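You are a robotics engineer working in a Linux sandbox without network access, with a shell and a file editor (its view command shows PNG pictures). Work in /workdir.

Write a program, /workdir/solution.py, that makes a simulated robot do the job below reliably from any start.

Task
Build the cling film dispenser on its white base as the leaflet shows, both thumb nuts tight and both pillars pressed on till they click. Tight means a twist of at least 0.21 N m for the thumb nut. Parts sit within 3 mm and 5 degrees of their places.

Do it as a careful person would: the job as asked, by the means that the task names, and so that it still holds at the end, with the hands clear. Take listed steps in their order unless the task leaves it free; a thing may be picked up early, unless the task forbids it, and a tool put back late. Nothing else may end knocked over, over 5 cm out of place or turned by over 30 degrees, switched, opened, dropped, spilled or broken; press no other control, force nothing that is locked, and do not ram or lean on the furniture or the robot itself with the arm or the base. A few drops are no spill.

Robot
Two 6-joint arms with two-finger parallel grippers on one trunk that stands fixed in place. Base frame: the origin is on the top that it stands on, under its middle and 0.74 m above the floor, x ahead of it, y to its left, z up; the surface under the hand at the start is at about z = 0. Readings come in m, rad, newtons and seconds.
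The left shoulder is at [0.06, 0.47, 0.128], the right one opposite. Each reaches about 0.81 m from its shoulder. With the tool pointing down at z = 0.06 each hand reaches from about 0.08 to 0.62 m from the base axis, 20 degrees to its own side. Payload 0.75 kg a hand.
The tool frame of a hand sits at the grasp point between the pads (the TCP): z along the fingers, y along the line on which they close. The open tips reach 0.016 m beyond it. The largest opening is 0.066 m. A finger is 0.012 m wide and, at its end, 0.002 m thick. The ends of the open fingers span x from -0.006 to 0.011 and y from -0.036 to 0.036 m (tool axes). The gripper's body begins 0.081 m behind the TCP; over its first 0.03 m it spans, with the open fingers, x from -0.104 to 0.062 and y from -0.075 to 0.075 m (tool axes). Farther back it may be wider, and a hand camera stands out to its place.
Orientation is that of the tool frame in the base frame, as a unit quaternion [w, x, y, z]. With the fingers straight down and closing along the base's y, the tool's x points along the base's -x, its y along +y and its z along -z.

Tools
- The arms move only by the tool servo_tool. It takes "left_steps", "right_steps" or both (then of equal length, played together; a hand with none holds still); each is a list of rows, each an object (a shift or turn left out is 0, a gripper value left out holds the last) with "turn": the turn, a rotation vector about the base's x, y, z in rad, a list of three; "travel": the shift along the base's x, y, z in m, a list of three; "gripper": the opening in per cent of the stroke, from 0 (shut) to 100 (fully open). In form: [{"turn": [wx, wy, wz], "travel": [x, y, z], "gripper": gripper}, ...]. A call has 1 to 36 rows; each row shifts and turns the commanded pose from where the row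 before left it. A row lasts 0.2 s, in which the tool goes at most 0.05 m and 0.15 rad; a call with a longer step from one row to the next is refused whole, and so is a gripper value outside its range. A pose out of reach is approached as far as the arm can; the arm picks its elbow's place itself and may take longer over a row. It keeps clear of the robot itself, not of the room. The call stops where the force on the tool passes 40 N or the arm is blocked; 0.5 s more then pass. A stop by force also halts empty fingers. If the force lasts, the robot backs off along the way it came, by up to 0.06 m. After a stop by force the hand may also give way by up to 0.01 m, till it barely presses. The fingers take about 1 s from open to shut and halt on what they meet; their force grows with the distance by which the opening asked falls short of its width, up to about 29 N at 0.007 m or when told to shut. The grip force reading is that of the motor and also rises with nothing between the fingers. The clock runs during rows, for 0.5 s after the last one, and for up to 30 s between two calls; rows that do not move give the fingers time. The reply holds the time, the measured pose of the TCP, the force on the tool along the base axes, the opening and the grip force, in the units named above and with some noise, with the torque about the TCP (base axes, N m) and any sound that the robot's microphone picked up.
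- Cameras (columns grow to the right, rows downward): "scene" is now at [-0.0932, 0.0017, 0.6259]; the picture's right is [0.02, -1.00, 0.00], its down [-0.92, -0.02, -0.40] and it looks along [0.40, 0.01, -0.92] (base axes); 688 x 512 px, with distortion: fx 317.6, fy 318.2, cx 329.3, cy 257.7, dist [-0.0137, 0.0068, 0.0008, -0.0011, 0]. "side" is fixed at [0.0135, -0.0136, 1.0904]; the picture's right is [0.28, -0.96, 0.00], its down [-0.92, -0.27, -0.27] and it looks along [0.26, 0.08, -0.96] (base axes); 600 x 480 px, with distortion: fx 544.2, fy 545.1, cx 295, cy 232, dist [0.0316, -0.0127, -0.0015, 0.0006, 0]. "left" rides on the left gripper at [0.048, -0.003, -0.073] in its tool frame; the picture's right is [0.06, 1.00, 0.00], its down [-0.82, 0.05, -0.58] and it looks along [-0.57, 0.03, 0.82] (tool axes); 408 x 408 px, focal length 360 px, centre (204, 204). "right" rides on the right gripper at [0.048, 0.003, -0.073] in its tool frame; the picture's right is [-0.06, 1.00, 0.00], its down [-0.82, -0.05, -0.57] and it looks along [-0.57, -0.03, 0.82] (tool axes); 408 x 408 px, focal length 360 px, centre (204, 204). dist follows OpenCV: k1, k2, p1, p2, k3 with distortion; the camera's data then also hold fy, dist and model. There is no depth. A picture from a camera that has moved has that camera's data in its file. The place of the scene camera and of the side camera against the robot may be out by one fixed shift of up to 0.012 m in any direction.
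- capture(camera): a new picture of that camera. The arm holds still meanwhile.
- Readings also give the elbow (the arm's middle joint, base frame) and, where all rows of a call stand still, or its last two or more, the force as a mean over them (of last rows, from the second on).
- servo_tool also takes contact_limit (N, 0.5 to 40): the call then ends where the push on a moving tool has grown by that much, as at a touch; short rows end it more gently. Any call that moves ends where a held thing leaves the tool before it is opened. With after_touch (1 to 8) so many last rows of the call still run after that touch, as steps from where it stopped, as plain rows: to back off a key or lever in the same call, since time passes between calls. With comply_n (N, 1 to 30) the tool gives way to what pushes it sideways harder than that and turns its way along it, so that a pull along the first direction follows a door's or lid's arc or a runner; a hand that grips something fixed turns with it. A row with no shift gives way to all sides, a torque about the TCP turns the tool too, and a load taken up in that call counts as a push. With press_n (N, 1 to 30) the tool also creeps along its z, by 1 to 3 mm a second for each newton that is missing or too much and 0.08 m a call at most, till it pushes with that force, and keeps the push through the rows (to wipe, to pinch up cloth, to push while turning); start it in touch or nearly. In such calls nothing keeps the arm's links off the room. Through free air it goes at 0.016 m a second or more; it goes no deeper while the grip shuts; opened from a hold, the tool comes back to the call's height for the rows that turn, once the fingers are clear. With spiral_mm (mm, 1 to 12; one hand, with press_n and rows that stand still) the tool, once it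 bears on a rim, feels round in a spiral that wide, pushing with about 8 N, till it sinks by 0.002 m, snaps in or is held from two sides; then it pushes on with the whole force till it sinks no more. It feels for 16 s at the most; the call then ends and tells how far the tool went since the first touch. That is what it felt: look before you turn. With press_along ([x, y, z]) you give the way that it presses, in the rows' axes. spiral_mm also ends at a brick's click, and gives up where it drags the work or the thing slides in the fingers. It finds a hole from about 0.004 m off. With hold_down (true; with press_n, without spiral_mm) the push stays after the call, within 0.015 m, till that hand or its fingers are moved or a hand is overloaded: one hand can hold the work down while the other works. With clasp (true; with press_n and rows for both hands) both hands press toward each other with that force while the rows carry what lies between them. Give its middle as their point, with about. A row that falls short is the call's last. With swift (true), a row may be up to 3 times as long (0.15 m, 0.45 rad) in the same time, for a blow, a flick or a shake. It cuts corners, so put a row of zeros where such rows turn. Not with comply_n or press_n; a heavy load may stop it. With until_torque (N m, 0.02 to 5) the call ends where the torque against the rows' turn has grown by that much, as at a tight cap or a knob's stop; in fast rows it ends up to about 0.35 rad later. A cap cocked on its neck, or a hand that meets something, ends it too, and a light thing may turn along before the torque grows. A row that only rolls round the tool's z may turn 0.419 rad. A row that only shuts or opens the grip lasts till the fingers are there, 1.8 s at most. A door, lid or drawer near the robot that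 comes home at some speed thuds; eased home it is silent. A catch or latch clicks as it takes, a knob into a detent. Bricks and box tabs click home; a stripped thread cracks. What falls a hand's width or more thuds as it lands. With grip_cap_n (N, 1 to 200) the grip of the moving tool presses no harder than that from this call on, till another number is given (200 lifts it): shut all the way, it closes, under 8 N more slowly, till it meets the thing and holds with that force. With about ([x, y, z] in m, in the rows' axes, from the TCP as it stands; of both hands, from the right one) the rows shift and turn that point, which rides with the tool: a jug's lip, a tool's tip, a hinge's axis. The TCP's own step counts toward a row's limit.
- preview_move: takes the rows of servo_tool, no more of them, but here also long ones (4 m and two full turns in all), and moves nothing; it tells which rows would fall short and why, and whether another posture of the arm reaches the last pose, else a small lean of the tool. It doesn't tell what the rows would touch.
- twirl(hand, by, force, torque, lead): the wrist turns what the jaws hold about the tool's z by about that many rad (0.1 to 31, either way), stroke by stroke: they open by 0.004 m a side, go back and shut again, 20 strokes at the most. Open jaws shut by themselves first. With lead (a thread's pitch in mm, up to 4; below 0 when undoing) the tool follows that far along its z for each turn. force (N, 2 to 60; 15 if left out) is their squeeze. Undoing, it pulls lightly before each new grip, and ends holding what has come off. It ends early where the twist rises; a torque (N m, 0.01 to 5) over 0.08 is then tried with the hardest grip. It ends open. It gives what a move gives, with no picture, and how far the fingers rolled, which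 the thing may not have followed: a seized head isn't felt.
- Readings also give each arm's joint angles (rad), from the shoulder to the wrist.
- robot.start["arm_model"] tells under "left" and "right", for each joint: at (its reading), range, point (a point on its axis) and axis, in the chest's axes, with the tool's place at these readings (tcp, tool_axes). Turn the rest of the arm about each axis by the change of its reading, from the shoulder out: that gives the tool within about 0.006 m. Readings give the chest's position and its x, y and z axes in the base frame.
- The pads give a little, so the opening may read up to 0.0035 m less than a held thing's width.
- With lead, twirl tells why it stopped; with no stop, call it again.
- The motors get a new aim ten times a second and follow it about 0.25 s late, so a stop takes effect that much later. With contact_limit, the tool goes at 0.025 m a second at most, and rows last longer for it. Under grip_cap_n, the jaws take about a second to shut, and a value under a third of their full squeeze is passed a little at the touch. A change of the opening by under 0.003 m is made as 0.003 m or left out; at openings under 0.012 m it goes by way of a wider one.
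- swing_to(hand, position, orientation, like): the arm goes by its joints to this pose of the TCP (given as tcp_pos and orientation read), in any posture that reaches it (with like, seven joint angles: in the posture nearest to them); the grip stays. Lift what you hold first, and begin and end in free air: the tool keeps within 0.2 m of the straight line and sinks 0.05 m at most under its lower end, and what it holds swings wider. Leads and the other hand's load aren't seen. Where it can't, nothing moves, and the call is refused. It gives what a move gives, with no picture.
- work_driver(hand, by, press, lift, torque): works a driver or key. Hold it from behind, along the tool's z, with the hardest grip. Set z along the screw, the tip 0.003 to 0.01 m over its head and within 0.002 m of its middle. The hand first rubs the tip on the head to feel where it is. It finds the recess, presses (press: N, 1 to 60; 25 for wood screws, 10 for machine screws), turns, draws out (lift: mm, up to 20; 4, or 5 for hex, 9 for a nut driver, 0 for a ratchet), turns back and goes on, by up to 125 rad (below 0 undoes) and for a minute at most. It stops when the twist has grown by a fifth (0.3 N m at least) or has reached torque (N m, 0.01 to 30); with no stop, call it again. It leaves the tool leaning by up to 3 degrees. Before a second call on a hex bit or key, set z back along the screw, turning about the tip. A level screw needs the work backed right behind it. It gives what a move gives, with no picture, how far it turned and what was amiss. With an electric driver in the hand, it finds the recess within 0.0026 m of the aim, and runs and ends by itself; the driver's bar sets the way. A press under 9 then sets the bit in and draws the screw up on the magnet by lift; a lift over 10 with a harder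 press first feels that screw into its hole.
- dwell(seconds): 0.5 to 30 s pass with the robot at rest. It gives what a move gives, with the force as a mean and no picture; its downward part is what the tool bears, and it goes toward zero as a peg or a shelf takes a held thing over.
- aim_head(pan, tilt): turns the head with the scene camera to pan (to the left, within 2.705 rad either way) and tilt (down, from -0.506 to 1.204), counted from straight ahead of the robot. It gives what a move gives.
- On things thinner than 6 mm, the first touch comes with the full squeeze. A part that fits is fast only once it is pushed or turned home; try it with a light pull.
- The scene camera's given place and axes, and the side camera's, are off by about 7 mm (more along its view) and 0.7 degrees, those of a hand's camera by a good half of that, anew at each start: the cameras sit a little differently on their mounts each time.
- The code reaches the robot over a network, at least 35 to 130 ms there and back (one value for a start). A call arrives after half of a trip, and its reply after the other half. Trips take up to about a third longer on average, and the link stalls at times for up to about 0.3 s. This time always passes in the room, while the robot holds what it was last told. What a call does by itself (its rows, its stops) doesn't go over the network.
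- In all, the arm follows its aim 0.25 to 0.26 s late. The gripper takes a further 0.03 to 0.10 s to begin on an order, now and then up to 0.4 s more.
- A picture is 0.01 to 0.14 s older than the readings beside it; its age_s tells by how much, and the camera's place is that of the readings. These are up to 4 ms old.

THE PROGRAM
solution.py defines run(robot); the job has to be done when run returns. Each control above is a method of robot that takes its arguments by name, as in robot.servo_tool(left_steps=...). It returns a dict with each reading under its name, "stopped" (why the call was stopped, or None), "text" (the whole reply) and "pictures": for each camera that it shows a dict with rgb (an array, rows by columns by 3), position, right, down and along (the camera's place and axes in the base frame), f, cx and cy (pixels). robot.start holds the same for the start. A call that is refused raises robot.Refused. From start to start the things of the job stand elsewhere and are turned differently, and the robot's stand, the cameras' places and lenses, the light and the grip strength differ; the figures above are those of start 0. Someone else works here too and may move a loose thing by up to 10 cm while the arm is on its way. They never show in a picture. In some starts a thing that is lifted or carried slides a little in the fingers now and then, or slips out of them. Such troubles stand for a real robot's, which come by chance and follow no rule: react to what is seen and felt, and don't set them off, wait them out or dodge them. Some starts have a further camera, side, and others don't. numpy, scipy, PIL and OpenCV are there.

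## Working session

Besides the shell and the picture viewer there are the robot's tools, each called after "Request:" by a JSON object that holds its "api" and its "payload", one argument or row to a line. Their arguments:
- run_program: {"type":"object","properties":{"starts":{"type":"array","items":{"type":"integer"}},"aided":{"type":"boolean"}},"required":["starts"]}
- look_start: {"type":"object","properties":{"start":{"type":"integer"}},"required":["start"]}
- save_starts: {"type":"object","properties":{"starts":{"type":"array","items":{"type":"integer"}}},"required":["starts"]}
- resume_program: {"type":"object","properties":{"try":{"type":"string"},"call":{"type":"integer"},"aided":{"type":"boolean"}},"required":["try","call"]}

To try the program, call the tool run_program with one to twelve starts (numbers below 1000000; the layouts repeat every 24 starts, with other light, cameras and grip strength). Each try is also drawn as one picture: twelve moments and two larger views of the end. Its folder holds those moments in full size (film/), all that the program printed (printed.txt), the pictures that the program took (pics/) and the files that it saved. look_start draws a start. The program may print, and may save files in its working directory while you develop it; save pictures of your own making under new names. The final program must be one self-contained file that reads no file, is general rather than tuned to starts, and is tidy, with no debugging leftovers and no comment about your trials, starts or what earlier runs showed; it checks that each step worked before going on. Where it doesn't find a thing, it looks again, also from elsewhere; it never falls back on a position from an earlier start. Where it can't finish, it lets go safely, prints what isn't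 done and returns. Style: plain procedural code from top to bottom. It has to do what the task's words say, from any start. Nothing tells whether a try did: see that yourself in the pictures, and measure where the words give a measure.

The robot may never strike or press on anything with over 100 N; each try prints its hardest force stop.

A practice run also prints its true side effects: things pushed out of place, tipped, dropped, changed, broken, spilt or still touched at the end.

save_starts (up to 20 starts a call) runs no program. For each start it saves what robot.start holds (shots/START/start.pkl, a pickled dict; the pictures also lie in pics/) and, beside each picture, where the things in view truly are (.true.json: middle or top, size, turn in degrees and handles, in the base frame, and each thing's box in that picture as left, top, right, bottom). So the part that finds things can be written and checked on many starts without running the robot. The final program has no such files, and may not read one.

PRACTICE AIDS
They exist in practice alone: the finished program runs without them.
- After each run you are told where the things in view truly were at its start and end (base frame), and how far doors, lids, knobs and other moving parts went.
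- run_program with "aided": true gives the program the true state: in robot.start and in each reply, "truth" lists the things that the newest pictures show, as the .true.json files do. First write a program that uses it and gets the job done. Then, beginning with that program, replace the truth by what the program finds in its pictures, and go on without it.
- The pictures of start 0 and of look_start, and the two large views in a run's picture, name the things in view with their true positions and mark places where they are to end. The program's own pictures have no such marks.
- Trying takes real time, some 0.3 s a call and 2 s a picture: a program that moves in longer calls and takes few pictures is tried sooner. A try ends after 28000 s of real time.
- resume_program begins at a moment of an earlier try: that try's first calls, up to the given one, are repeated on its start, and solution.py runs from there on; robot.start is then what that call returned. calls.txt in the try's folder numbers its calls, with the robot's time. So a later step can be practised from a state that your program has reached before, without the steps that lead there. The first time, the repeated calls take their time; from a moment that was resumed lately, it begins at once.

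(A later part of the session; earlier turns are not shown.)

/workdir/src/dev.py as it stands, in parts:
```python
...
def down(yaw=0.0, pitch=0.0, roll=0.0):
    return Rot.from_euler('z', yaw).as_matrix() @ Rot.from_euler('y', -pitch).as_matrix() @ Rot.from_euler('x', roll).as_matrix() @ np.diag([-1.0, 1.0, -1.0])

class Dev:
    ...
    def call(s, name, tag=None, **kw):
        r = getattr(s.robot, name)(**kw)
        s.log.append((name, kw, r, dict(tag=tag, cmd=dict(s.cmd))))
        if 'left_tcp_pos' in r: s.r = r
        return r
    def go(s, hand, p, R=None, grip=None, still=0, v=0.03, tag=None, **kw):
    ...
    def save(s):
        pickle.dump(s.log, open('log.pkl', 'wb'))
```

```bash
cd /workdir; cat > src/kin.py <<'EOF'
import numpy as np
from scipy.spatial.transform import Rotation as Rot
IDX=[0,1,3,4,5,6]
def hat(w): return np.array([[0,-w[2],w[1]],[w[2],0,-w[0]],[-w[1],w[0],0]])
def rot(w):
    t=np.linalg.norm(w)
    if t<1e-12: return np.eye(3)
    K=hat(np.asarray(w)/t); return np.eye(3)+np.sin(t)*K+(1-np.cos(t))*K@K
def log(R): return Rot.from_matrix(R).as_rotvec()
def quatR(q): return Rot.from_quat([q[1], q[2], q[3], q[0]]).as_matrix()
class Arm:
    def __init__(s,start,h):
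        m=start['arm_model'][h]
        s.at=np.array(m['at'])[IDX]; s.pt=np.array(m['point'])[IDX]+start['chest position']; ax=np.array(m['axis'])[IDX]
        s.ax=ax/np.linalg.norm(ax,axis=1)[:,None]; s.tcp=np.array(m['tcp'])+start['chest position']
        U,_,V=np.linalg.svd(np.array(m['tool_axes']).T); s.R=U@V
    def fk(s,q,jac=False):
        R=np.eye(3); t=np.zeros(3); A=[];P=[]
        for i in range(6):
            A.append(R@s.ax[i]); P.append(R@s.pt[i]+t)
            Ri=rot(s.ax[i]*(q[i]-s.at[i])); t=t+R@(s.pt[i]-Ri@s.pt[i]); R=R@Ri
        p=R@s.tcp+t
        if jac:
            A=np.array(A);P=np.array(P)
            return p,R@s.R,np.vstack([np.cross(A,p-P).T,A.T])
        return p,R@s.R
    def ik(s,p,R,q):
        q=np.array(q,float)
        for i in range(50):
            p1,R1,J=s.fk(q,True); e=np.r_[p-p1,log(R@R1.T)]
            if np.abs(e).max()<1e-7: break
            q+=np.clip(np.linalg.solve(J.T@J+1e-8*np.eye(6),J.T@e),-.3,.3)
        return q
EOF
cat > an1.py <<'EOF'
import sys,pickle; sys.path.insert(0,'src')
from kin import *
np.set_printoptions(linewidth=200,suppress=True,precision=1)
L=pickle.load(open('runs/004_start0/log.pkl','rb'))
a=Arm(L[0][2],'right')
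E=[];T=[]
for name,kw,r,x in L[1:]:
    if name!='servo_tool': continue
    q=np.array(r['right_joint angles'])[IDX]
    p,R,J=a.fk(q,True)
    qc=a.ik(*x['cmd']['right'],q)
    tau=J.T@np.r_[r['right_wrist_force'],r['right_moment']]
    E.append(qc-q);T.append(tau)
    if len(E)%3==0 or len(E)<6: print(x['tag'],((p-r['right_tcp_pos'])*1000), np.round((qc-a.ik(np.array([.3,-.05,.13]),np.diag([-1.,1,-1]),q))*1000), (qc-q)*1000, np.round(tau*100))
E=np.array(E);T=np.array(T)
for j in range(6): 
    k=np.polyfit(E[:,j],T[:,j],1); print(j,np.round(k,3).tolist(),'resid',round(np.std(T[:,j]-np.polyval(k,E[:,j])),3),'range',(np.array([E[:,j].min(),E[:,j].max()])*1000))
EOF
python3 an1.py
```

```text
None [ 0.3 -0.1 -0.3] [0. 0. 0. 0. 0. 0.] [  0.7 -16.8   9.1  -2.4 -15.3   3.9] [   5.  -79. -333.   -5. -224.    1.]
zero [ 0.4 -0.1 -0.1] [0. 0. 0. 0. 0. 0.] [  0.7 -13.8   5.1  -2.4 -14.3   3.9] [  -5.   -4. -265.   -4. -201.   -2.]
zero [ 0.4 -0.   0.6] [0. 0. 0. 0. 0. 0.] [  0.7 -11.8   5.1  -2.4 -14.3   3.9] [  -7.  -25. -278.   -8. -207.   -2.]
zero [ 0.2 -0.2  0.2] [0. 0. 0. 0. 0. 0.] [  0.7 -11.8   4.1  -2.4 -14.3   3.9] [  -7.  -27. -267.   -7. -194.   -3.]
afterdwell [0.1 0.1 0.1] [0. 0. 0. 0. 0. 0.] [  0.7  -8.8   2.1  -2.4 -14.3   3.9] [   2.    6. -169.   -1. -135.    0.]
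ax0 [-0.2  0.3  0.2] [-4.  4. -6. -0.  2. -4.] [-2.9 -5.1 -5.9 -2.4 -5.   0.3] [ -43.  -68. -280.  -14. -182.   -3.]
ax0 [0.1 0.2 0.3] [-14.  15. -25.  -0.  10. -14.] [ -2.6   8.3 -20.5  -1.4   6.2  -7.3] [-31. 111. 143.  -6.  52.   3.]
ax0 [0.1 0.7 0.4] [-25.  27. -44.  -0.  17. -25.] [ -3.1  20.  -24.8  -1.4   8.8  -6.9] [ 38.  90. 227.  19. 134.   2.]
ax0 [ 0.5 -0.2  0.2] [-21.  23. -37.  -0.  15. -21.] [  4.4  14.1 -12.3  -1.4   4.2  -0.4] [ 13. -33. -58.   8. -31.   0.]
ax0 [0.1 0.2 0.1] [-11.  11. -18.  -0.   7. -11.] [ 3.   2.5 -7.3 -1.4 -1.2 -1.8] [  -9.  -50. -201.    3. -127.   -3.]
ax0 [ 0.2 -0.1 -0.1] [0. 0. 0. 0. 0. 0.] [ 4.7 -8.8 -6.9 -1.4 -0.3 -0.1] [ -27.   -7. -275.   -6. -208.    2.]
ax0 [ 0.1  0.3 -0.5] [ 11. -11.  18.   0.  -7.  11.] [  4.5 -10.7  -3.1  -1.3  -1.2  -1.3] [  -6.  -40. -293.   -3. -207.   -4.]
ax0 [-0.5  0.5 -0.1] [ 22. -22.  35.   0. -13.  22.] [ 1.5 -9.4 -3.  -1.3 -2.7 -2.3] [  44.  -23. -291.   25. -211.    1.]
ax0 [0.3 0.3 0. ] [ 25. -25.  40.   0. -15.  25.] [  0.2  -3.8 -11.4  -1.3   0.2  -5.6] [ 12.  67. -89.  10. -97.  -2.]
ax0 [0.4 0.1 0.5] [ 14. -15.  24.   0.  -9.  14.] [ -3.8   8.7 -21.4   0.7   6.6  -7.6] [ 22. 125. 158.  20.  52.   6.]
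ax0 [ 0.1 -0.2 -0.1] [ 4. -4.  6.  0. -2.  4.] [ -3.7  19.5 -21.9   0.6   8.3  -8.5] [ 33.  66. 229.  15. 139.   4.]
ax1 [ 0.5  0.3 -0.1] [  4.  13. -21.   0.   8.   4.] [ -0.3  18.2 -17.2   0.6   6.9  -4. ] [-13. 111. 263.  -3. 145.  -1.]
ax1 [0.5 0.  0.4] [ 10.  33. -54.   0.  21.  10.] [  5.7  23.2 -26.    0.6  10.8  -0. ] [ -7.  32. 249.  -6. 178.  -5.]
ax1 [ 0.2 -0.4 -0.6] [ 16.  54. -88.   0.  35.  16.] [  4.6  18.8 -22.1   0.6   8.3  -1.1] [-30.  91. 279.  -8. 176.  -1.]
ax1 [ 0.5 -0.  -0.2] [ 10.  33. -54.   0.  21.  10.] [-1.3 -1.8 -3.   0.6 -1.2 -7. ] [ -31.  -92. -258.  -10. -157.   -0.]
ax1 [0.7 0.3 0.3] [  4.  13. -21.   0.   8.   4.] [-3.3 -7.8 -7.2  0.6 -0.1 -8. ] [  22.  -25. -306.   14. -226.    1.]
ax1 [ 0.3 -0.1  0.2] [-2. -6. 10. -0. -4. -2.] [ -2.4 -10.3  -3.4  -1.4  -4.4  -3.2] [  27.   13. -271.    4. -213.   -3.]
ax1 [0.7 0.  0.7] [ -8. -26.  41.  -0. -16.  -8.] [-1.7 -9.3 -2.6 -1.4 -3.1 -4.4] [  14.  -10. -236.   -1. -171.   -1.]
ax1 [ 0.   0.5 -0.4] [-15. -44.  71.  -0. -27. -15.] [ -3.1 -11.   -3.7  -1.4  -2.3  -3.8] [  11.  -15. -275.   -1. -196.   -4.]
ax1 [ 0.2  0.1 -0.4] [-13. -38.  61.  -0. -23. -13.] [  2.1   2.2 -20.6  -1.4   6.4   1.3] [ 20. 104. 134.   5.  41.   0.]
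ax1 [ 0.2 -0.1 -0.6] [ -6. -19.  31.  -0. -12.  -6.] [  7.5  19.  -19.8  -2.4   3.8   2.7] [-27.  63. 246. -15. 151.  -1.]
ax1 [-0.3  0.3 -0.9] [0. 0. 0. 0. 0. 0.] [  4.7  19.2 -20.9  -2.4   6.7   1.9] [ 32.  99. 271.   5. 157.  -1.]
ax2 [-0.   0.1 -0.2] [  0.  -3. -15.  -0.  18.   0.] [  4.7  16.3 -20.4  -2.4   6.    1.9] [-14.  70. 205.  -9. 117.   3.]
ax2 [ 0.4 -0.1 -0.2] [  0.  -5. -32.  -0.  37.   0.] [  4.7  13.8 -19.4  -2.4   5.6   1.9] [-55. 107. 228. -24. 119.  -2.]
ax2 [0.7 0.2 0.2] [ -0.  -6. -37.  -0.  43.   0.] [  4.7  13.1 -11.9  -2.4  -0.2   1.9] [-0. 38. 75.  0. 52.  1.]
ax2 [-0.2  0.4 -0.5] [  0.  -4. -21.  -0.  25.   0.] [ 2.7 13.4 -4.6 -2.4 -1.8 -0.1] [ -26.  -86. -101.  -16.  -25.   -4.]
ax2 [-0.1  0.4 -0.3] [ 0. -1. -5. -0.  6.  0.] [ 2.7 16.2 -1.  -2.4 -4.3 -0.1] [ -18. -109.  -93.   -8.   -8.    0.]
ax2 [-0.2  0.2 -0. ] [ -0.   2.  10.   0. -12.  -0.] [ 2.7 19.3 -8.9 -2.4 -1.5 -0.1] [ -13. -120. -103.  -10.  -11.   -2.]
ax2 [-0.2  0.1 -0.3] [  0.   6.  25.   0. -30.  -0.] [  2.7  21.8 -10.4  -2.3  -0.5  -0.1] [  16. -139. -108.    5.   -5.    0.]
ax2 [0.1 0.7 0.1] [  0.  10.  38.   0. -48.  -0.] [ 2.7 21.7 -6.4 -2.3 -2.3 -0.1] [  12. -153.  -82.    6.   27.    1.]
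ax2 [0.1 0.4 0.2] [  0.   6.  25.   0. -30.  -0.] [  2.7  17.8 -20.4  -2.3   6.5  -0.1] [-30.  20. 187. -16. 129.  -1.]
ax2 [ 0.1 -0.1 -0.4] [  0.   2.  10.   0. -12.  -0.] [  2.7  14.3 -19.9  -2.4   5.5  -0.1] [  7. 167. 267.  -1. 119.  -0.]
rot0 [0.2 0.2 0.5] [ -2.  -6.  10.   5. -13.  -3.] [ 0.6  5.7 -6.4  2.7 -6.1 -2.9] [ -37.  -57. -108.  -16.  -43.   -3.]
rot0 [ 0.7 -0.1  0.5] [ -8. -25.  42.  20. -51. -12.] [-1.6 -9.2 -3.3  2.1 -4.1 -0.9] [  -9.  -41. -286.   -7. -197.    3.]
rot0 [0.7 0.3 0.3] [ -2.  -6.  10.   5. -13.  -3.] [  4.6   9.7 -19.4  -6.3   6.9   8.1] [ -9.  97. 139.   2.  49.  -1.]
rot0 [ 0.2  0.2 -0.1] [  4.  13. -21. -10.  26.   5.] [  3.7  22.2 -23.   -0.3   8.2   2.2] [-25.  96. 270.  -5. 161.  -3.]
rot0 [-0.   0.3 -0.3] [  6.  20. -32. -15.  38.   8.] [ 1.8 10.9 -6.7 -2.1 -2.  -0.4] [  9. -67. -98.  -3. -31.   1.]
rot0 [ 0.2 -0.  -0.3] [0. 0. 0. 0. 0. 0.] [-2.3 -6.8 -9.9  3.6 -1.3 -1.1] [   6.  -38. -308.   -3. -221.   -2.]
rot1 [0.4 0.1 0.4] [-11.  11. -18.  26.  22. -14.] [ -1.    9.5 -16.    0.7   0.7   2. ] [-35.  82. 188. -24.  98.   2.]
rot1 [0.2 0.1 0.2] [ -7.   7. -12.  17.  15.  -9.] [ 4.5  5.7 -7.9 -2.9  0.3 -2.4] [ -30.  -74. -199.   -7. -113.   -1.]
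rot1 [0.1 0.4 0.2] [ 4. -4.  6. -9. -7.  5.] [ 6.3 -5.5 -5.9 -6.1 -1.6  4.7] [  24.  -10. -244.   16. -181.   -0.]
rot1 [ 0.5 -0.3 -0. ] [ 14. -14.  24. -35. -29.  20.] [  5.1 -11.2  -2.   -1.8  -8.1   0.8] [ -27.    9. -279.  -10. -216.   -2.]
rot1 [0.4 0.1 0.3] [ 4. -4.  6. -9. -7.  5.] [ -0.7   1.5 -19.9   0.9  12.4  -3.3] [ 14. 112.  50.  -4. -31.  -2.]
rot2 [ 0.   0.1 -0. ] [  0.   0.  -0.  -0.   0. -20.] [ -0.3   5.2 -13.9  -4.4   5.7  -2.1] [  21.   10. -159.   12. -122.    1.]
rot2 [ 0.1 -0.4 -0.2] [  0.   0.  -0.  -0.   0. -30.] [  0.7   5.2 -13.9  -2.4   1.7   1.9] [-11.  60. 148.   1.  76.  -2.]
rot2 [ 0.3  0.2 -0.1] [0. 0. 0. 0. 0. 0.] [  0.7   5.2 -13.9  -2.4   5.7   6.9] [  59.  -48. -188.   26. -114.   -2.]
rot2 [0.2 0.1 0.3] [-0. -0.  0.  0. -0. 30.] [  0.7   7.2 -16.9  -4.3   5.6   7.9] [ 7. 22. 20. -4.  1. -6.]
rot2 [ 0. -0. -0.] [-0. -0.  0.  0. -0. 20.] [  0.7   7.2 -15.9  -1.3   3.6  -4.1] [  8.  -5. -63.   2. -33.  -3.]
0 [-21.279, 0.019] resid 0.254 range [-6.3  7.5]
1 [13.014, 0.086] resid 0.738 range [-16.8  23.2]
2 [-225.929, -2.979] resid 1.016 range [-28.3   9.1]
3 [-3.762, -0.012] resid 0.114 range [-8.9  5.1]
4 [163.924, -0.51] resid 0.932 range [-15.3  14. ]
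5 [-2.105, -0.005] resid 0.023 range [-10.1   8.1]
```

```bash
cd /workdir; cat > src/exp.py <<'EOF'

def run(robot):
    d = Dev(robot)
    def look(h, tgt, dist, yaw, pitch, roll=0, tag=None):
        R = down(np.radians(yaw), np.radians(pitch), np.radians(roll))
        along = R @ np.array([-0.57, 0, 0.82])
        cam = np.array(tgt) - along * dist
        p = cam - R @ np.array([0.048, 0, -0.073])
        if d.cmd[h][0][2] < 0.13 and np.linalg.norm(d.cmd[h][0][:2] - p[:2]) > 0.06:
            d.go(h, [*d.cmd[h][0][:2], 0.14]); d.go(h, [*p[:2], max(0.14, p[2])], R)
        d.go(h, p, R, still=2, tag=tag)
        d.call('capture', tag=tag, camera=h)
    h = 'right'
    for t, dist, yaw, pitch in [((0.36, 0.0, 0), 0.2, 0, 0), ((0.36, 0.0, 0), 0.2, 0, -25), ((0.36, 0.0, 0), 0.2, 60, 0), ((0.3, 0.05, 0), 0.25, 70, 0),
                                ((0.3, 0.1, 0), 0.33, 70, 10), ((0.25, 0.05, 0), 0.2, 60, 0), ((0.25, 0.05, 0), 0.14, 60, 0), ((0.36, -0.02, 0.01), 0.14, 70, 10), ((0.36, -0.02, 0.01), 0.14, 0, 0),
                                ((0.25, 0.05, 0), 0.16, 70, 30)]:
        look(h, t, dist, yaw, pitch, tag='base')
    for t, dist, yaw, pitch in [((0.374, -0.319, 0.04), 0.22, 0, 0), ((0.374, -0.319, 0.04), 0.22, -34, -20), ((0.374, -0.319, 0.04), 0.22, 56, 10), ((0.374, -0.319, 0.04), 0.22, -124, 10), ((0.374, -0.319, 0.04), 0.22, -70, 0)]:
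        look(h, t, dist, yaw, pitch, tag='br')
    for t, dist, yaw, pitch in [((0.195, -0.322, 0.02), 0.24, 18, -20), ((0.195, -0.322, 0.02), 0.2, 18, 0), ((0.195, -0.322, 0.02), 0.2, 90, 0)]:
        look(h, t, dist, yaw, pitch, tag='ring')
    for t, dist, yaw, pitch in [((0.255, -0.105, 0.03), 0.15, 60, 0), ((0.255, -0.105, 0.03), 0.15, 60, 25)]:
        look(h, t, dist, yaw, pitch, tag='pil')
    for t, dist, yaw, pitch in [((0.072, -0.112, 0.01), 0.14, 90, 0), ((0.072, -0.112, 0.01), 0.14, 90, 25), ((0.072, -0.112, 0.01), 0.14, 60, -15)]:
        look(h, t, dist, yaw, pitch, tag='nut')
    d.go(h, [0.2, -0.2, 0.2], down()); d.go(h, [0.3, -0.45, 0.2], down(), grip=0, still=5)
    d.call('capture', tag='shut', camera=h)
    d.call('capture', tag='scene', camera='scene')
    h = 'left'
    for t, dist, yaw, pitch in [((0.36, 0.4, 0.02), 0.3, 0, 0), ((0.31, 0.48, 0.02), 0.15, 0, 0), ((0.31, 0.32, 0.02), 0.15, 0, 0), ((0.5, 0.4, 0.03), 0.22, 0, 0), ((0.5, 0.48, 0.03), 0.2, -70, 0), ((0.33, 0.48, 0.03), 0.2, -80, 0)]:
        look(h, t, dist, yaw, pitch, tag='rack')
    for t, dist, yaw, pitch in [((0.36, 0.23, 0), 0.2, 0, 0), ((0.36, 0.23, 0), 0.2, 0, -25), ((0.36, 0.2, 0), 0.2, -60, 0), ((0.3, 0.15, 0), 0.25, -70, 0),
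                                ((0.32, 0.11, 0), 0.36, -20, 0), ((0.32, 0.11, 0), 0.36, -70, 0), ((0.25, 0.15, 0), 0.2, -60, 0), ((0.25, 0.15, 0), 0.2, 0, -10), ((0.25, 0.15, 0), 0.2, 30, -10)]:
        look(h, t, dist, yaw, pitch, tag='base')
    d.save()
EOF
cat src/dev.py src/exp.py > solution.py
```

```text
(no output)
```

Request:
{"api": "run_program", "payload": {
  "starts": [0],
  "aided": true
}}

```text
start 0: the program ran to its end; ended at 128 s after 104 calls; force stops 0; side effects: none; picture: runs/005_start0/film.png
truly, at the start (base frame, m): side bracket middle [0.371, -0.148, 0.039], turned 87.0 degrees; side bracket middle [0.374, -0.319, 0.039], turned -124.0 degrees; cup ring middle [0.195, -0.322, 0.018], turned -72.0 degrees; roller middle [0.328, 0.403, 0.026], turned -89.0 degrees; guide rod middle [0.273, 0.402, 0.026], turned -89.0 degrees; roller middle [0.39, 0.404, 0.026], turned -89.0 degrees; guide rod middle [0.445, 0.404, 0.026], turned -89.0 degrees; narrow film roll middle [0.518, 0.405, 0.037], turned -89.0 degrees; thumb nut middle [0.067, -0.061, 0.01], turned -98.0 degrees; pillar middle [0.255, -0.105, 0.029], turned -73.0 degrees; thumb nut middle [0.072, -0.112, 0.01], turned -83.0 degrees; pillar middle [0.314, -0.227, 0.029], turned -95.0 degrees; roller rack middle [0.401, 0.404, 0.016], turned -89.0 degrees; leaflet middle [0.568, -0.097, 0.133], turned -91.0 degrees; ring stand middle [0.195, -0.322, 0.007], turned -72.0 degrees
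truly, at the end (base frame, m): side bracket middle [0.371, -0.148, 0.039], turned 87.0 degrees; side bracket middle [0.374, -0.319, 0.039], turned -124.0 degrees; cup ring middle [0.195, -0.322, 0.018], turned -72.0 degrees; roller middle [0.328, 0.403, 0.026], turned -89.0 degrees; guide rod middle [0.273, 0.402, 0.026], turned -89.0 degrees; roller middle [0.39, 0.404, 0.026], turned -89.0 degrees; guide rod middle [0.445, 0.404, 0.026], turned -89.0 degrees; narrow film roll middle [0.518, 0.405, 0.037], turned -89.0 degrees; thumb nut middle [0.067, -0.061, 0.01], turned -98.0 degrees; pillar middle [0.255, -0.105, 0.029], turned -73.0 degrees; thumb nut middle [0.072, -0.112, 0.01], turned -83.0 degrees; pillar middle [0.314, -0.227, 0.029], turned -95.0 degrees; ring stand middle [0.195, -0.322, 0.007], turned -72.0 degrees; roller rack middle [0.401, 0.404, 0.016], turned -89.0 degrees; leaflet middle [0.568, -0.097, 0.133], turned -91.0 degrees
-0.8  2.6  3.1] [ 0.23 -0.11 -0.23] None [4.2, -1.3, 1.8] 84.3
rack left [0.2725 0.48   0.07  ] err [-1.4 -0.9  6.3] [ 0.   -0.57 -0.34] None [1.2, 0.3, 4.5] 86.6
None left [0.2725 0.48   0.14  ] err [-3.7  0.1 -2.9] [ 0.    0.34 -0.23] None [1.3, -0.4, -4.6] 87.8
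None left [0.2725 0.32   0.14  ] err [-5.7  3.1 -0.4] [ 0.46  0.23 -0.34] None [-4.1, 2.3, -1.7] 89.6
rack left [0.2725 0.32   0.07  ] err [-2.2  0.6  5.9] [ 0.   -0.57 -0.23] None [0.2, -0.4, 3.0] 91.2
None left [0.2725 0.32   0.14  ] err [-4.4  1.9 -3.8] [ 0.69  0.34 -0.23] None [0.7, -0.3, -4.6] 92.4
None left [0.4226 0.4    0.14  ] err [-5.5  2.1 -2.9] [ 0.23 -0.11 -0.11] None [-5.8, 1.1, -1.7] 94.2
rack left [0.4226 0.4    0.1374] err [-4.8  1.8 -1. ] [ 0.23  0.   -0.11] None [-5.1, 1.2, -0.1] 95.4
rack left [0.4774 0.542  0.121 ] err [-5.3 -0.9 -1.2] [-1.06  0.88  0.2 ] None [-5.8, -0.4, 0.2] 98.7
None left [0.4774 0.542  0.14  ] err [-3.5 -0.6 -7.2] [-1.14  1.36  0.11] None [-2.9, -0.4, -2.7] 99.5
None left [0.3185 0.545  0.14  ] err [ 0.8 -0.9  1.2] [-1.13  0.8  -0.18] None [5.4, 1.7, -0.2] 101.3
rack left [0.3185 0.545  0.121 ] err [-1.6 -1.4  5.7] [-1.1   0.47 -0.18] None [-0.2, 0.7, 3.8] 102.5
None left [0.3185 0.545  0.14  ] err [-3.7 -2.1 -3.7] [-1.45  1.66 -0.18] None [0.5, -0.1, -4.0] 103.3
None left [0.294 0.23  0.14 ] err [-2.3  5.3 -1. ] [ 0.46 -0.23 -0.23] None [-4.1, 4.9, -2.3] 106.3
base left [0.294 0.23  0.091] err [-1.2  1.5  3.2] [ 0.23 -0.46 -0.11] None [0.7, -0.4, 3.1] 107.7
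base left [0.3386 0.23   0.1104] err [-2.9  2.2 -0.5] [ 0.67 -0.29 -0.15] None [-5.6, 3.1, -1.5] 109.6
base left [0.327  0.2572 0.091 ] err [-2.3  0.8 -2.5] [0.16 0.97 0.51] None [5.5, -4.7, -0.3] 112.6
None left [0.327  0.2572 0.14  ] err [-3.3  1.8 -8.3] [0.28 1.16 0.25] None [0.0, 0.1, -4.4] 113.7
None left [0.2677 0.2388 0.14  ] err [-0.1  0.7 -1.5] [0.21 0.69 0.2 ] None [4.3, -4.6, 0.2] 114.9
base left [0.2677 0.2388 0.132 ] err [-1.2  1.1  0.7] [-0.08  0.48  0.11] None [2.6, -1.1, 2.2] 116.1
base left [0.1723 0.1638 0.2222] err [-0.5  3.3 -0.2] [ 0.48 -0.55  0.19] None [-1.4, 5.0, -3.3] 118.7
base left [0.2662 0.2577 0.2222] err [ 1.  -2.6 -0.8] [-0.03  0.16  0.2 ] None [3.8, -4.7, 2.1] 121.4
base left [0.217  0.2072 0.091 ] err [-2.2  1.9  3.4] [-0.41 -0.03 -0.  ] None [1.9, -1.5, 3.4] 123.4
base left [0.2008 0.15   0.1011] err [-1.   4.5  0.5] [ 0.69 -0.82  0.05] None [-3.3, 3.9, -0.1] 126.3
base left [0.2074 0.1254 0.1011] err [-1.6  5.9 -0.6] [ 1.42 -0.24 -0.21] None [-4.1, 5.0, 0.3] 128.4
```

```bash
cd /workdir; cat > tools.py <<'EOF'
import sys,pickle,cv2,numpy as np; sys.path.insert(0,'/workdir/src')
from PIL import Image
def caps(run):
    L=pickle.load(open(f'/workdir/runs/{run}/log.pkl','rb')); out=[]; last=L[0][2]
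    for name,kw,r,x in L[1:]:
        if name=='capture': out.append(dict(cam=kw['camera'],pic=r['pictures'][kw['camera']],tag=x['tag'],r=last,truth=r.get('truth'),cmd=x['cmd']))
        elif 'left_tcp_pos' in r: last=r
    return L,out
def sheet(ims,path,cols=4,scale=1,labels=None):
    h,w=ims[0].shape[:2]; h=int(h*scale); w=int(w*scale)
    W=np.zeros((h*((len(ims)+cols-1)//cols),w*cols,3),np.uint8)
    for j,im in enumerate(ims):
        im=cv2.resize(np.ascontiguousarray(im),(w,h),interpolation=cv2.INTER_CUBIC if scale>=1 else cv2.INTER_AREA)
        cv2.putText(im,str(j if labels is None else labels[j]),(4,16),0,.55,(255,255,0),1)
        W[h*(j//cols):h*(j//cols+1),w*(j%cols):w*(j%cols+1)]=im
    Image.fromarray(W).save(path)
EOF
python3 -c "
from tools import *
L,C=caps('005_start0')
print([(i,c['tag']) for i,c in enumerate(C)])
sheet([c['pic']['rgb'] for c in C[:12]],'v/a.png')
sheet([c['pic']['rgb'] for c in C[12:24]],'v/b.png',labels=range(12,24))
sheet([c['pic']['rgb'] for c in C[25:37]],'v/c.png',labels=range(25,37))
"
```

```text
[(0, 'base'), (1, 'base'), (2, 'base'), (3, 'base'), (4, 'base'), (5, 'base'), (6, 'base'), (7, 'base'), (8, 'base'), (9, 'base'), (10, 'br'), (11, 'br'), (12, 'br'), (13, 'br'), (14, 'br'), (15, 'ring'), (16, 'ring'), (17, 'ring'), (18, 'pil'), (19, 'pil'), (20, 'nut'), (21, 'nut'), (22, 'nut'), (23, 'shut'), (24, 'scene'), (25, 'rack'), (26, 'rack'), (27, 'rack'), (28, 'rack'), (29, 'rack'), (30, 'rack'), (31, 'base'), (32, 'base'), (33, 'base'), (34, 'base'), (35, 'base'), (36, 'base'), (37, 'base'), (38, 'base'), (39, 'base')]
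```

View /workdir/v/a.png

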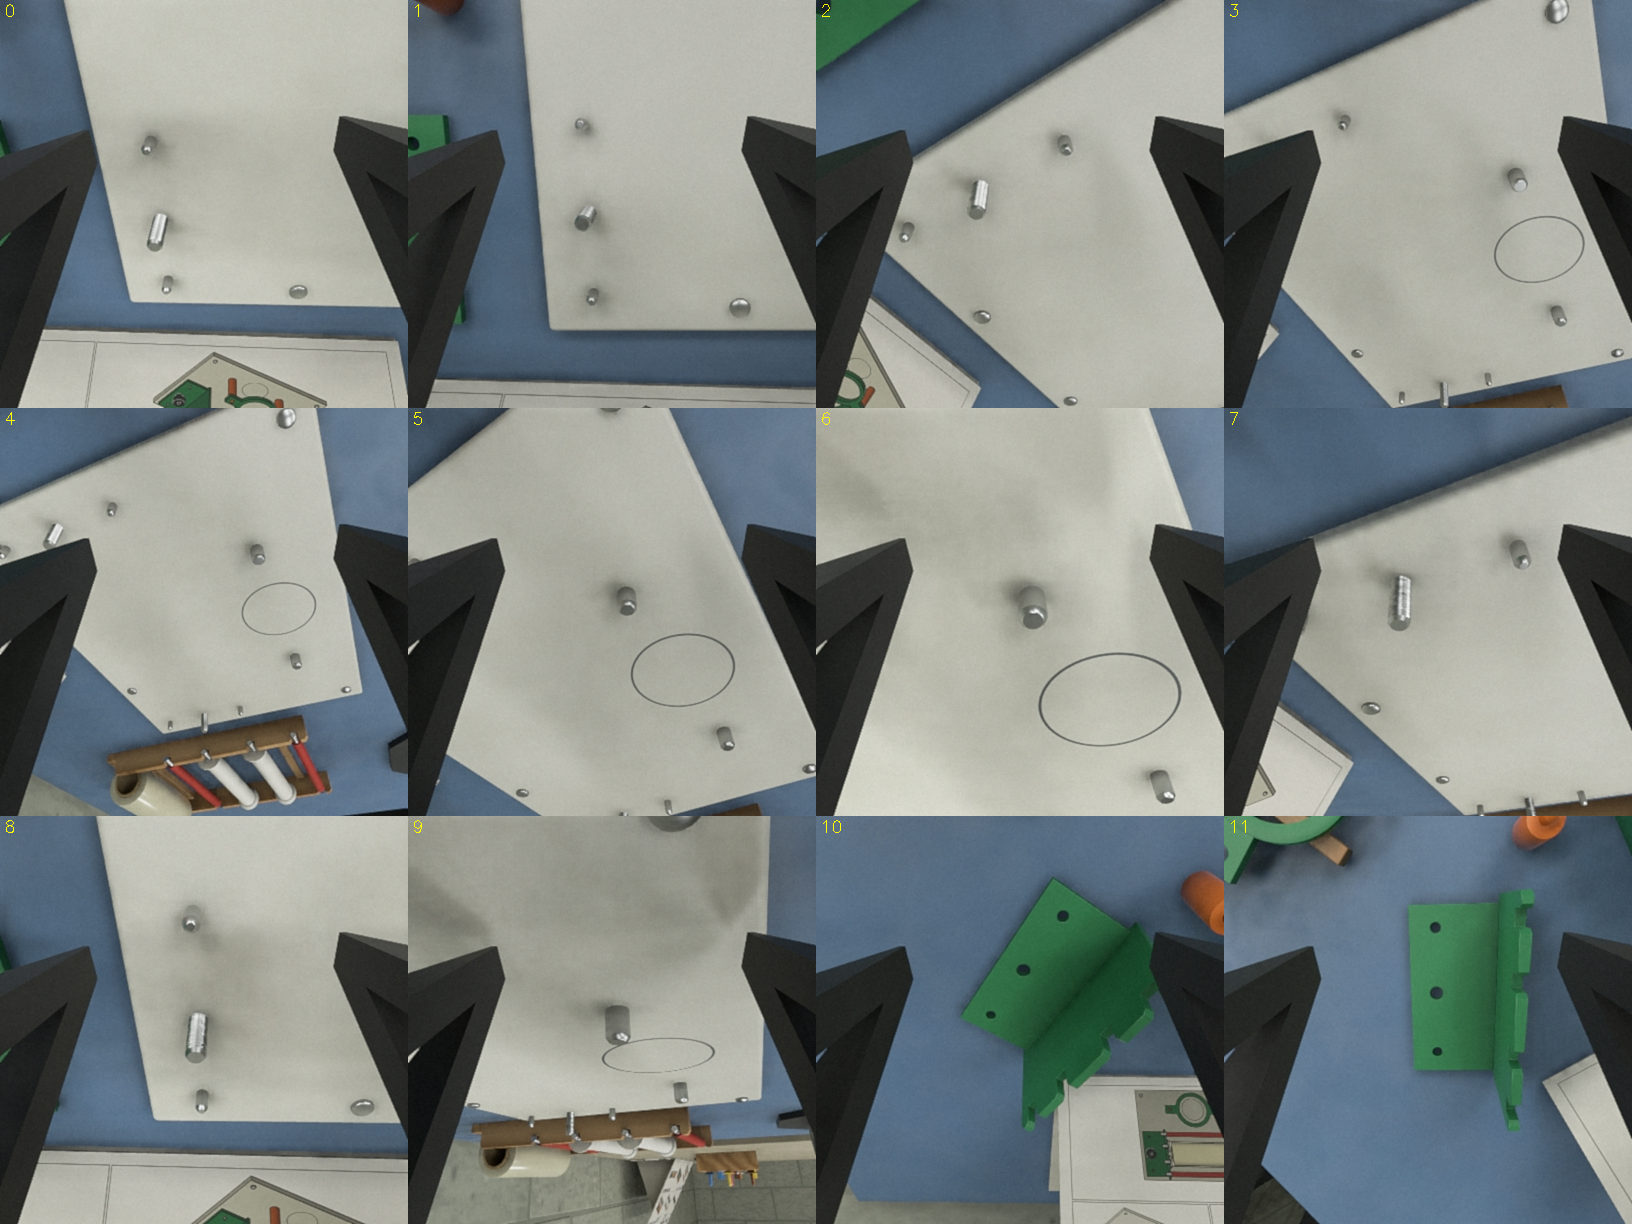

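View /workdir/v/b.png

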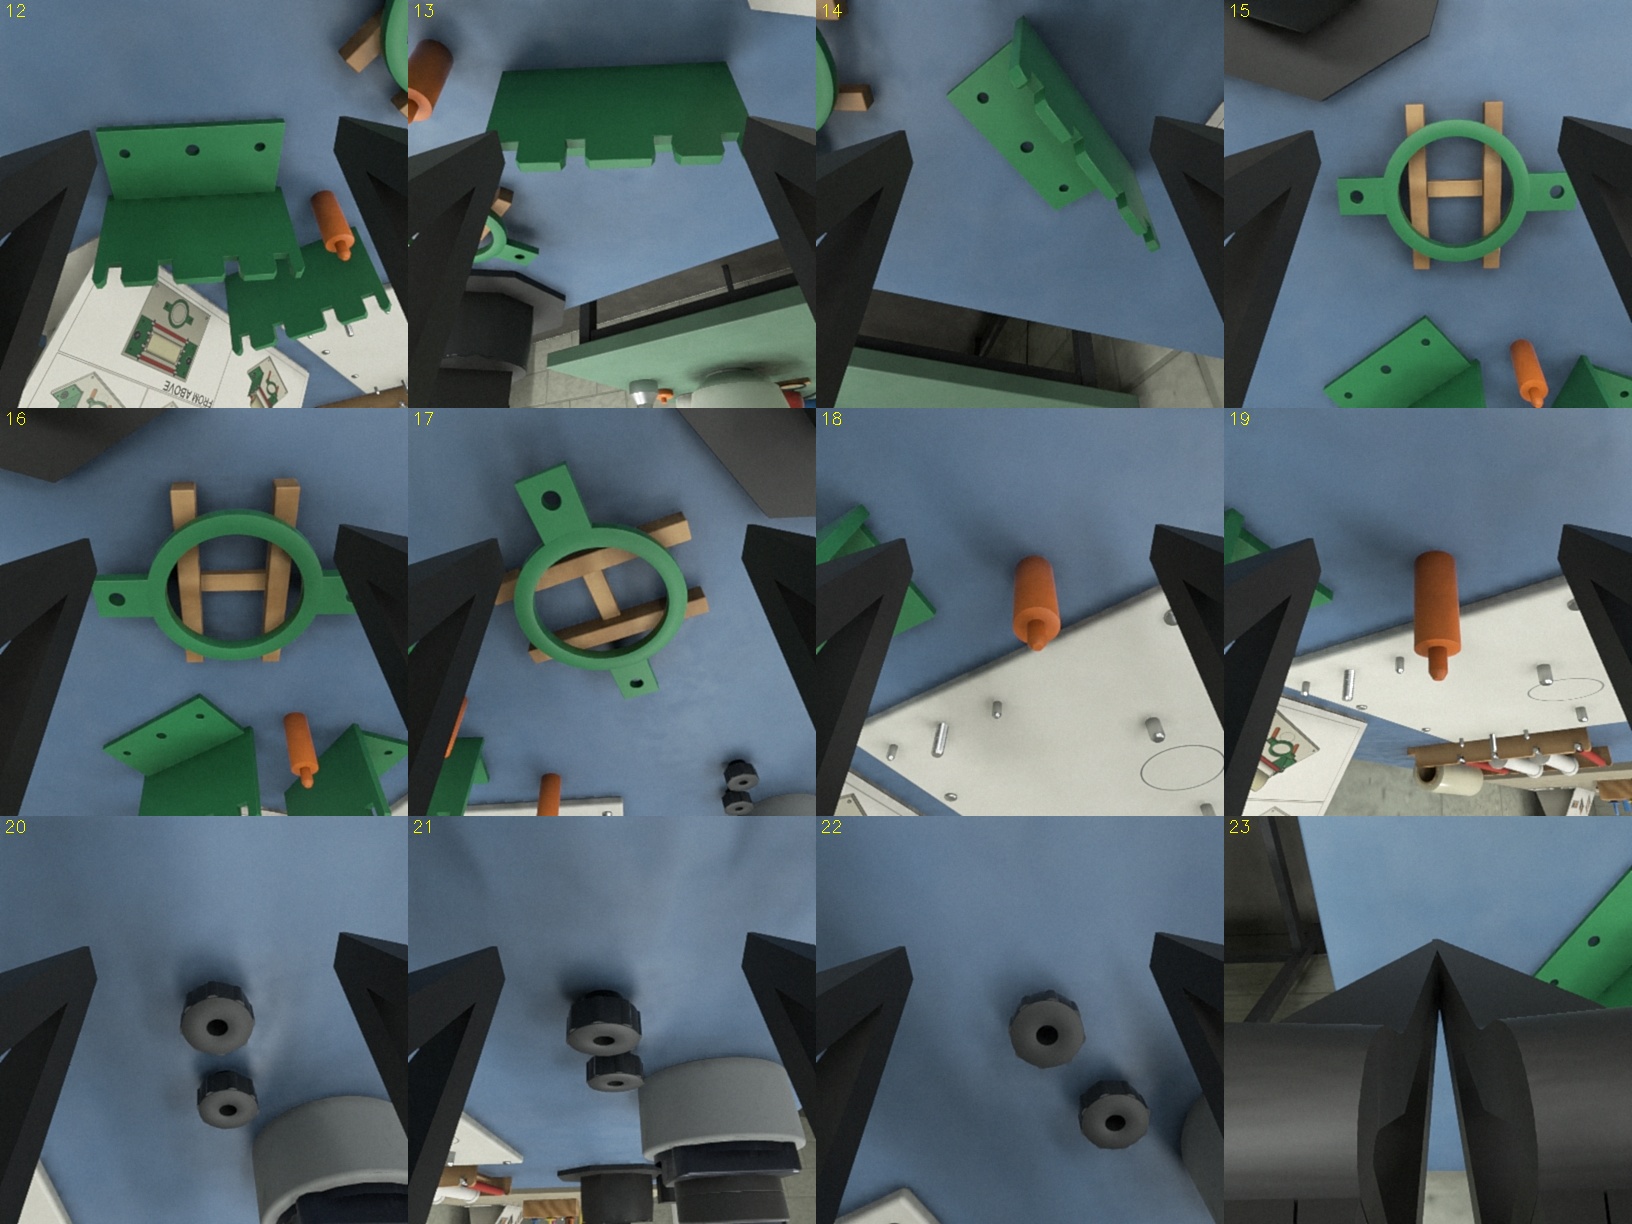

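View /workdir/v/c.png

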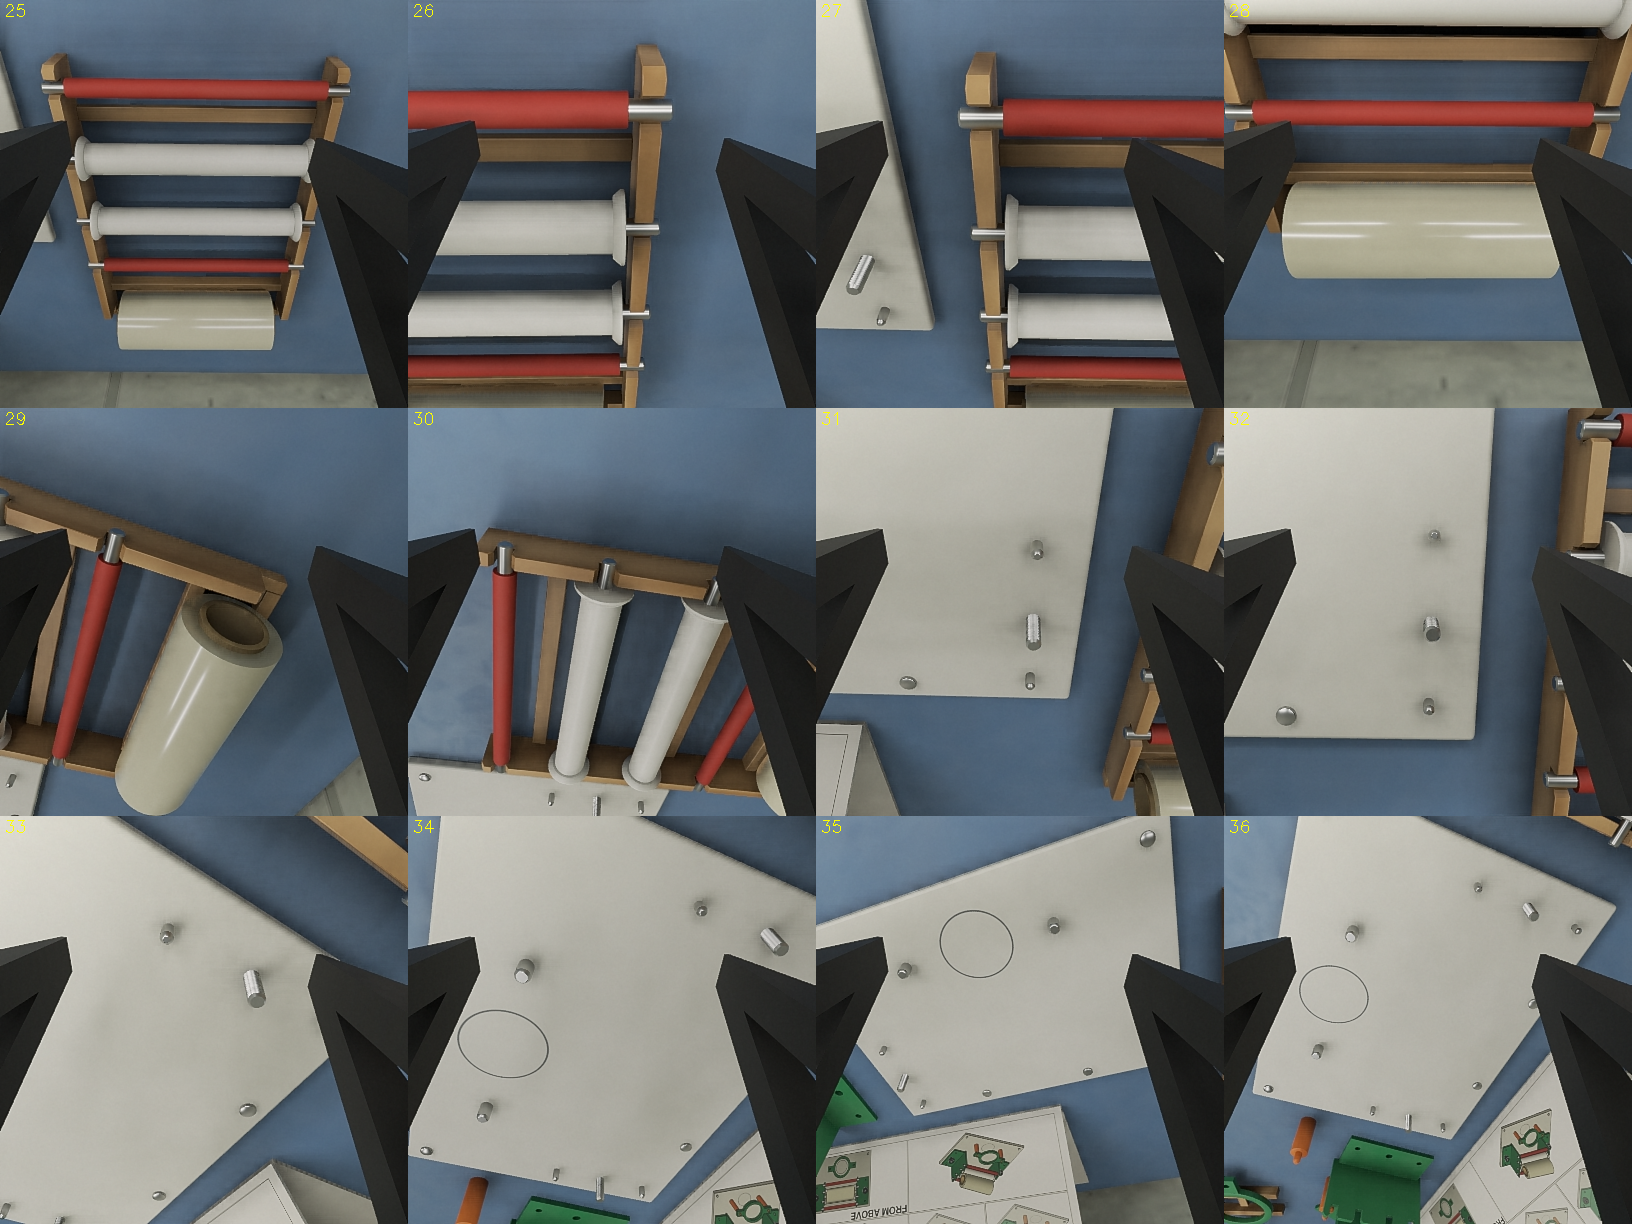

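```bash
cd /workdir; cat > an2.py <<'EOF'
from tools import *
from kin import *
from scipy.optimize import least_squares
np.set_printoptions(linewidth=200,suppress=True,precision=4)
L,C=caps('005_start0')
obs={0:dict(cFR=(131,301),sFR=(298,292),nR=(151,141),tR=(161,217),TR=(155,246),fR=(168,280)),
1:dict(cFR=(142,329),sFR=(332,307),nR=(174,123),tR=(180,213),TR=(175,223),fR=(185,293)),
2:dict(sFR=(166,316),sFL=(255,401),nR=(248,141),tR=(164,185),TR=(161,213),fR=(92,227)),
3:dict(sNR=(333,10),nR=(120,119),gR=(291,175),o=(315,249),gL=(333,311),sFL=(133,353),sNL=(394,353)),
4:dict(sNR=(286,9),nR=(112,98),tR=(57,120),gR=(256,142),o=(279,200),gL=(295,249),sFL=(132,283),sNL=(346,281),cFL=(163,326),cNL=(363,285)),
31:dict(cFL=(253,290),sFL=(92,274),nL=(220,138),tL=(217,210),TL=(218,237),fL=(214,269)),
32:dict(cFL=(251,331),sFL=(62,308),nL=(210,127),tL=(207,216),TL=(208,226),fL=(204,296)),
34:dict(sNR=(18,335),gR=(78,291),o=(95,227),gL=(117,151),sFR=(278,331),nL=(292,90),tL=(359,117),TL=(373,133),cFR=(243,386)),
35:dict(sNL=(331,22),gL=(237,107),o=(160,128),gR=(89,151),sFR=(171,277),sFL=(272,255),cFR=(98,299)),
36:dict(cFL=(393,92),gL=(129,115),o=(110,178),gR=(95,231),sNR=(44,273),cNR=(29,277),cFR=(228,323),sFR=(253,270),nL=(254,70),tL=(302,91),fL=(351,112))}
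names=['L','W','sF','sFy','sN','sNy','n','t','f','ty','g','gy','o','T']
x0=np.array([.115,.15,.1,.06,-.1,.14,0,.05,.1,.135,-.07,.06,-.07,.025])
def pt(k,g):
    g=dict(zip(names,g)); s=1 if k[-1]=='L' else -1
    if k=='o': return [g['o'],0,0]
    b=k[:-1]
    return {'cF':[g['L'],s*g['W'],0],'cN':[-g['L'],s*g['W'],0],'sF':[g['sF'],s*g['sFy'],.001],'sN':[g['sN'],s*g['sNy'],.001],'n':[g['n'],s*g['ty'],0],'t':[g['t'],s*g['ty'],0],'T':[g['t'],s*g['ty'],g['T']],'f':[g['f'],s*g['ty'],0],'g':[g['g'],s*g['gy'],0]}[b]
ks=list(obs)
def res(x):
    r=[]; B=x[14:18]
    for j,i in enumerate(ks):
        p=C[i]['pic']; d=x[18+6*j:24+6*j]
        Rc=rot(d[3:])@np.array([p['right'],p['down'],p['along']]).T; c=p['position']+d[:3]
        for k,uv in obs[i].items():
            P=rot([0,0,B[3]])@np.array(pt(k,x[:14]))+B[:3]; v=Rc.T@(P-c)
            r+=list(v[:2]/v[2]*p['f']+204-uv)
        r+=list(d[:3]/.01)+list(d[3:]/.06)
    r.append((B[2]-.008)/.002); r.append((x[8]-x[6]-.096)/.0001)
    return np.array(r)
s=least_squares(res,np.r_[x0,.32,.11,.008,0,np.zeros(6*len(ks))],x_scale=.01)
print(dict(zip(names,np.round(s.x[:14],4).tolist())),s.x[14:18],np.std(s.fun))
for j,i in enumerate(ks): print(i,s.x[18+6*j:21+6*j]*1000,np.degrees(s.x[21+6*j:24+6*j]), C[i]['r'][C[i]['cam']+'_joint angles'])
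pickle.dump({i:s.x[18+6*j:24+6*j] for j,i in enumerate(ks)},open('init5.pkl','wb'))
EOF
python3 an2.py
```

```text
{'L': 0.1302, 'W': 0.1721, 'sF': 0.1157, 'sFy': 0.0629, 'sN': -0.1135, 'sNy': 0.1547, 'n': 0.012, 't': 0.0588, 'f': 0.1079, 'ty': 0.1443, 'g': -0.0713, 'gy': 0.071, 'o': -0.0722, 'T': 0.0221} [ 0.3108  0.1024  0.006  -0.0056] 0.6303246690510151
0 [ 2.1008 -7.6517  2.0075] [-2.5957 -1.1234  1.3759] [1.112, 0.651, 0.0, 1.073, 0.002, 1.428, 1.108]
1 [  2.0135 -10.2304  -2.0167] [-2.9974 -0.7949  0.747 ] [0.925, 1.051, 0.0, 0.29, 0.347, 2.016, 1.052]
2 [ 4.8089 -9.1575  5.7378] [-2.3194 -0.676   1.2948] [0.995, 0.492, 0.0, 1.361, 0.026, 1.271, -0.059]
3 [ 2.718  -8.1371  7.7474] [-2.0886 -0.7601  1.1787] [1.122, 0.408, 0.0, 1.34, 0.024, 1.374, -0.103]
4 [  2.5339 -10.6704   8.7453] [-2.0377 -0.5936  1.1317] [1.145, 0.161, 0.0, 1.587, 0.038, 1.199, -0.086]
31 [-4.2315  9.9519  0.6759] [-0.6936 -2.704  -2.6009] [0.803, 0.014, 0.0, 2.016, -0.009, 1.108, 0.803]
32 [-1.8009  9.3124  0.8816] [-0.3601 -2.7669 -1.8632] [0.588, 0.318, 0.0, 1.604, 0.225, 1.592, 0.552]
34 [0.4025 7.8091 5.5799] [-0.7857 -1.797  -2.3322] [0.836, -0.106, 0.0, 2.018, 0.007, 1.236, -0.387]
35 [-9.6206  9.1367  7.938 ] [-1.8739 -1.8786 -2.0992] [1.225, -0.119, 0.0, 1.728, -0.012, 1.536, 0.878]
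36 [ 1.0753  9.637  11.8646] [-0.6641 -1.6334 -2.019 ] [0.801, -0.199, 0.0, 1.812, 0.003, 1.531, -0.419]
```

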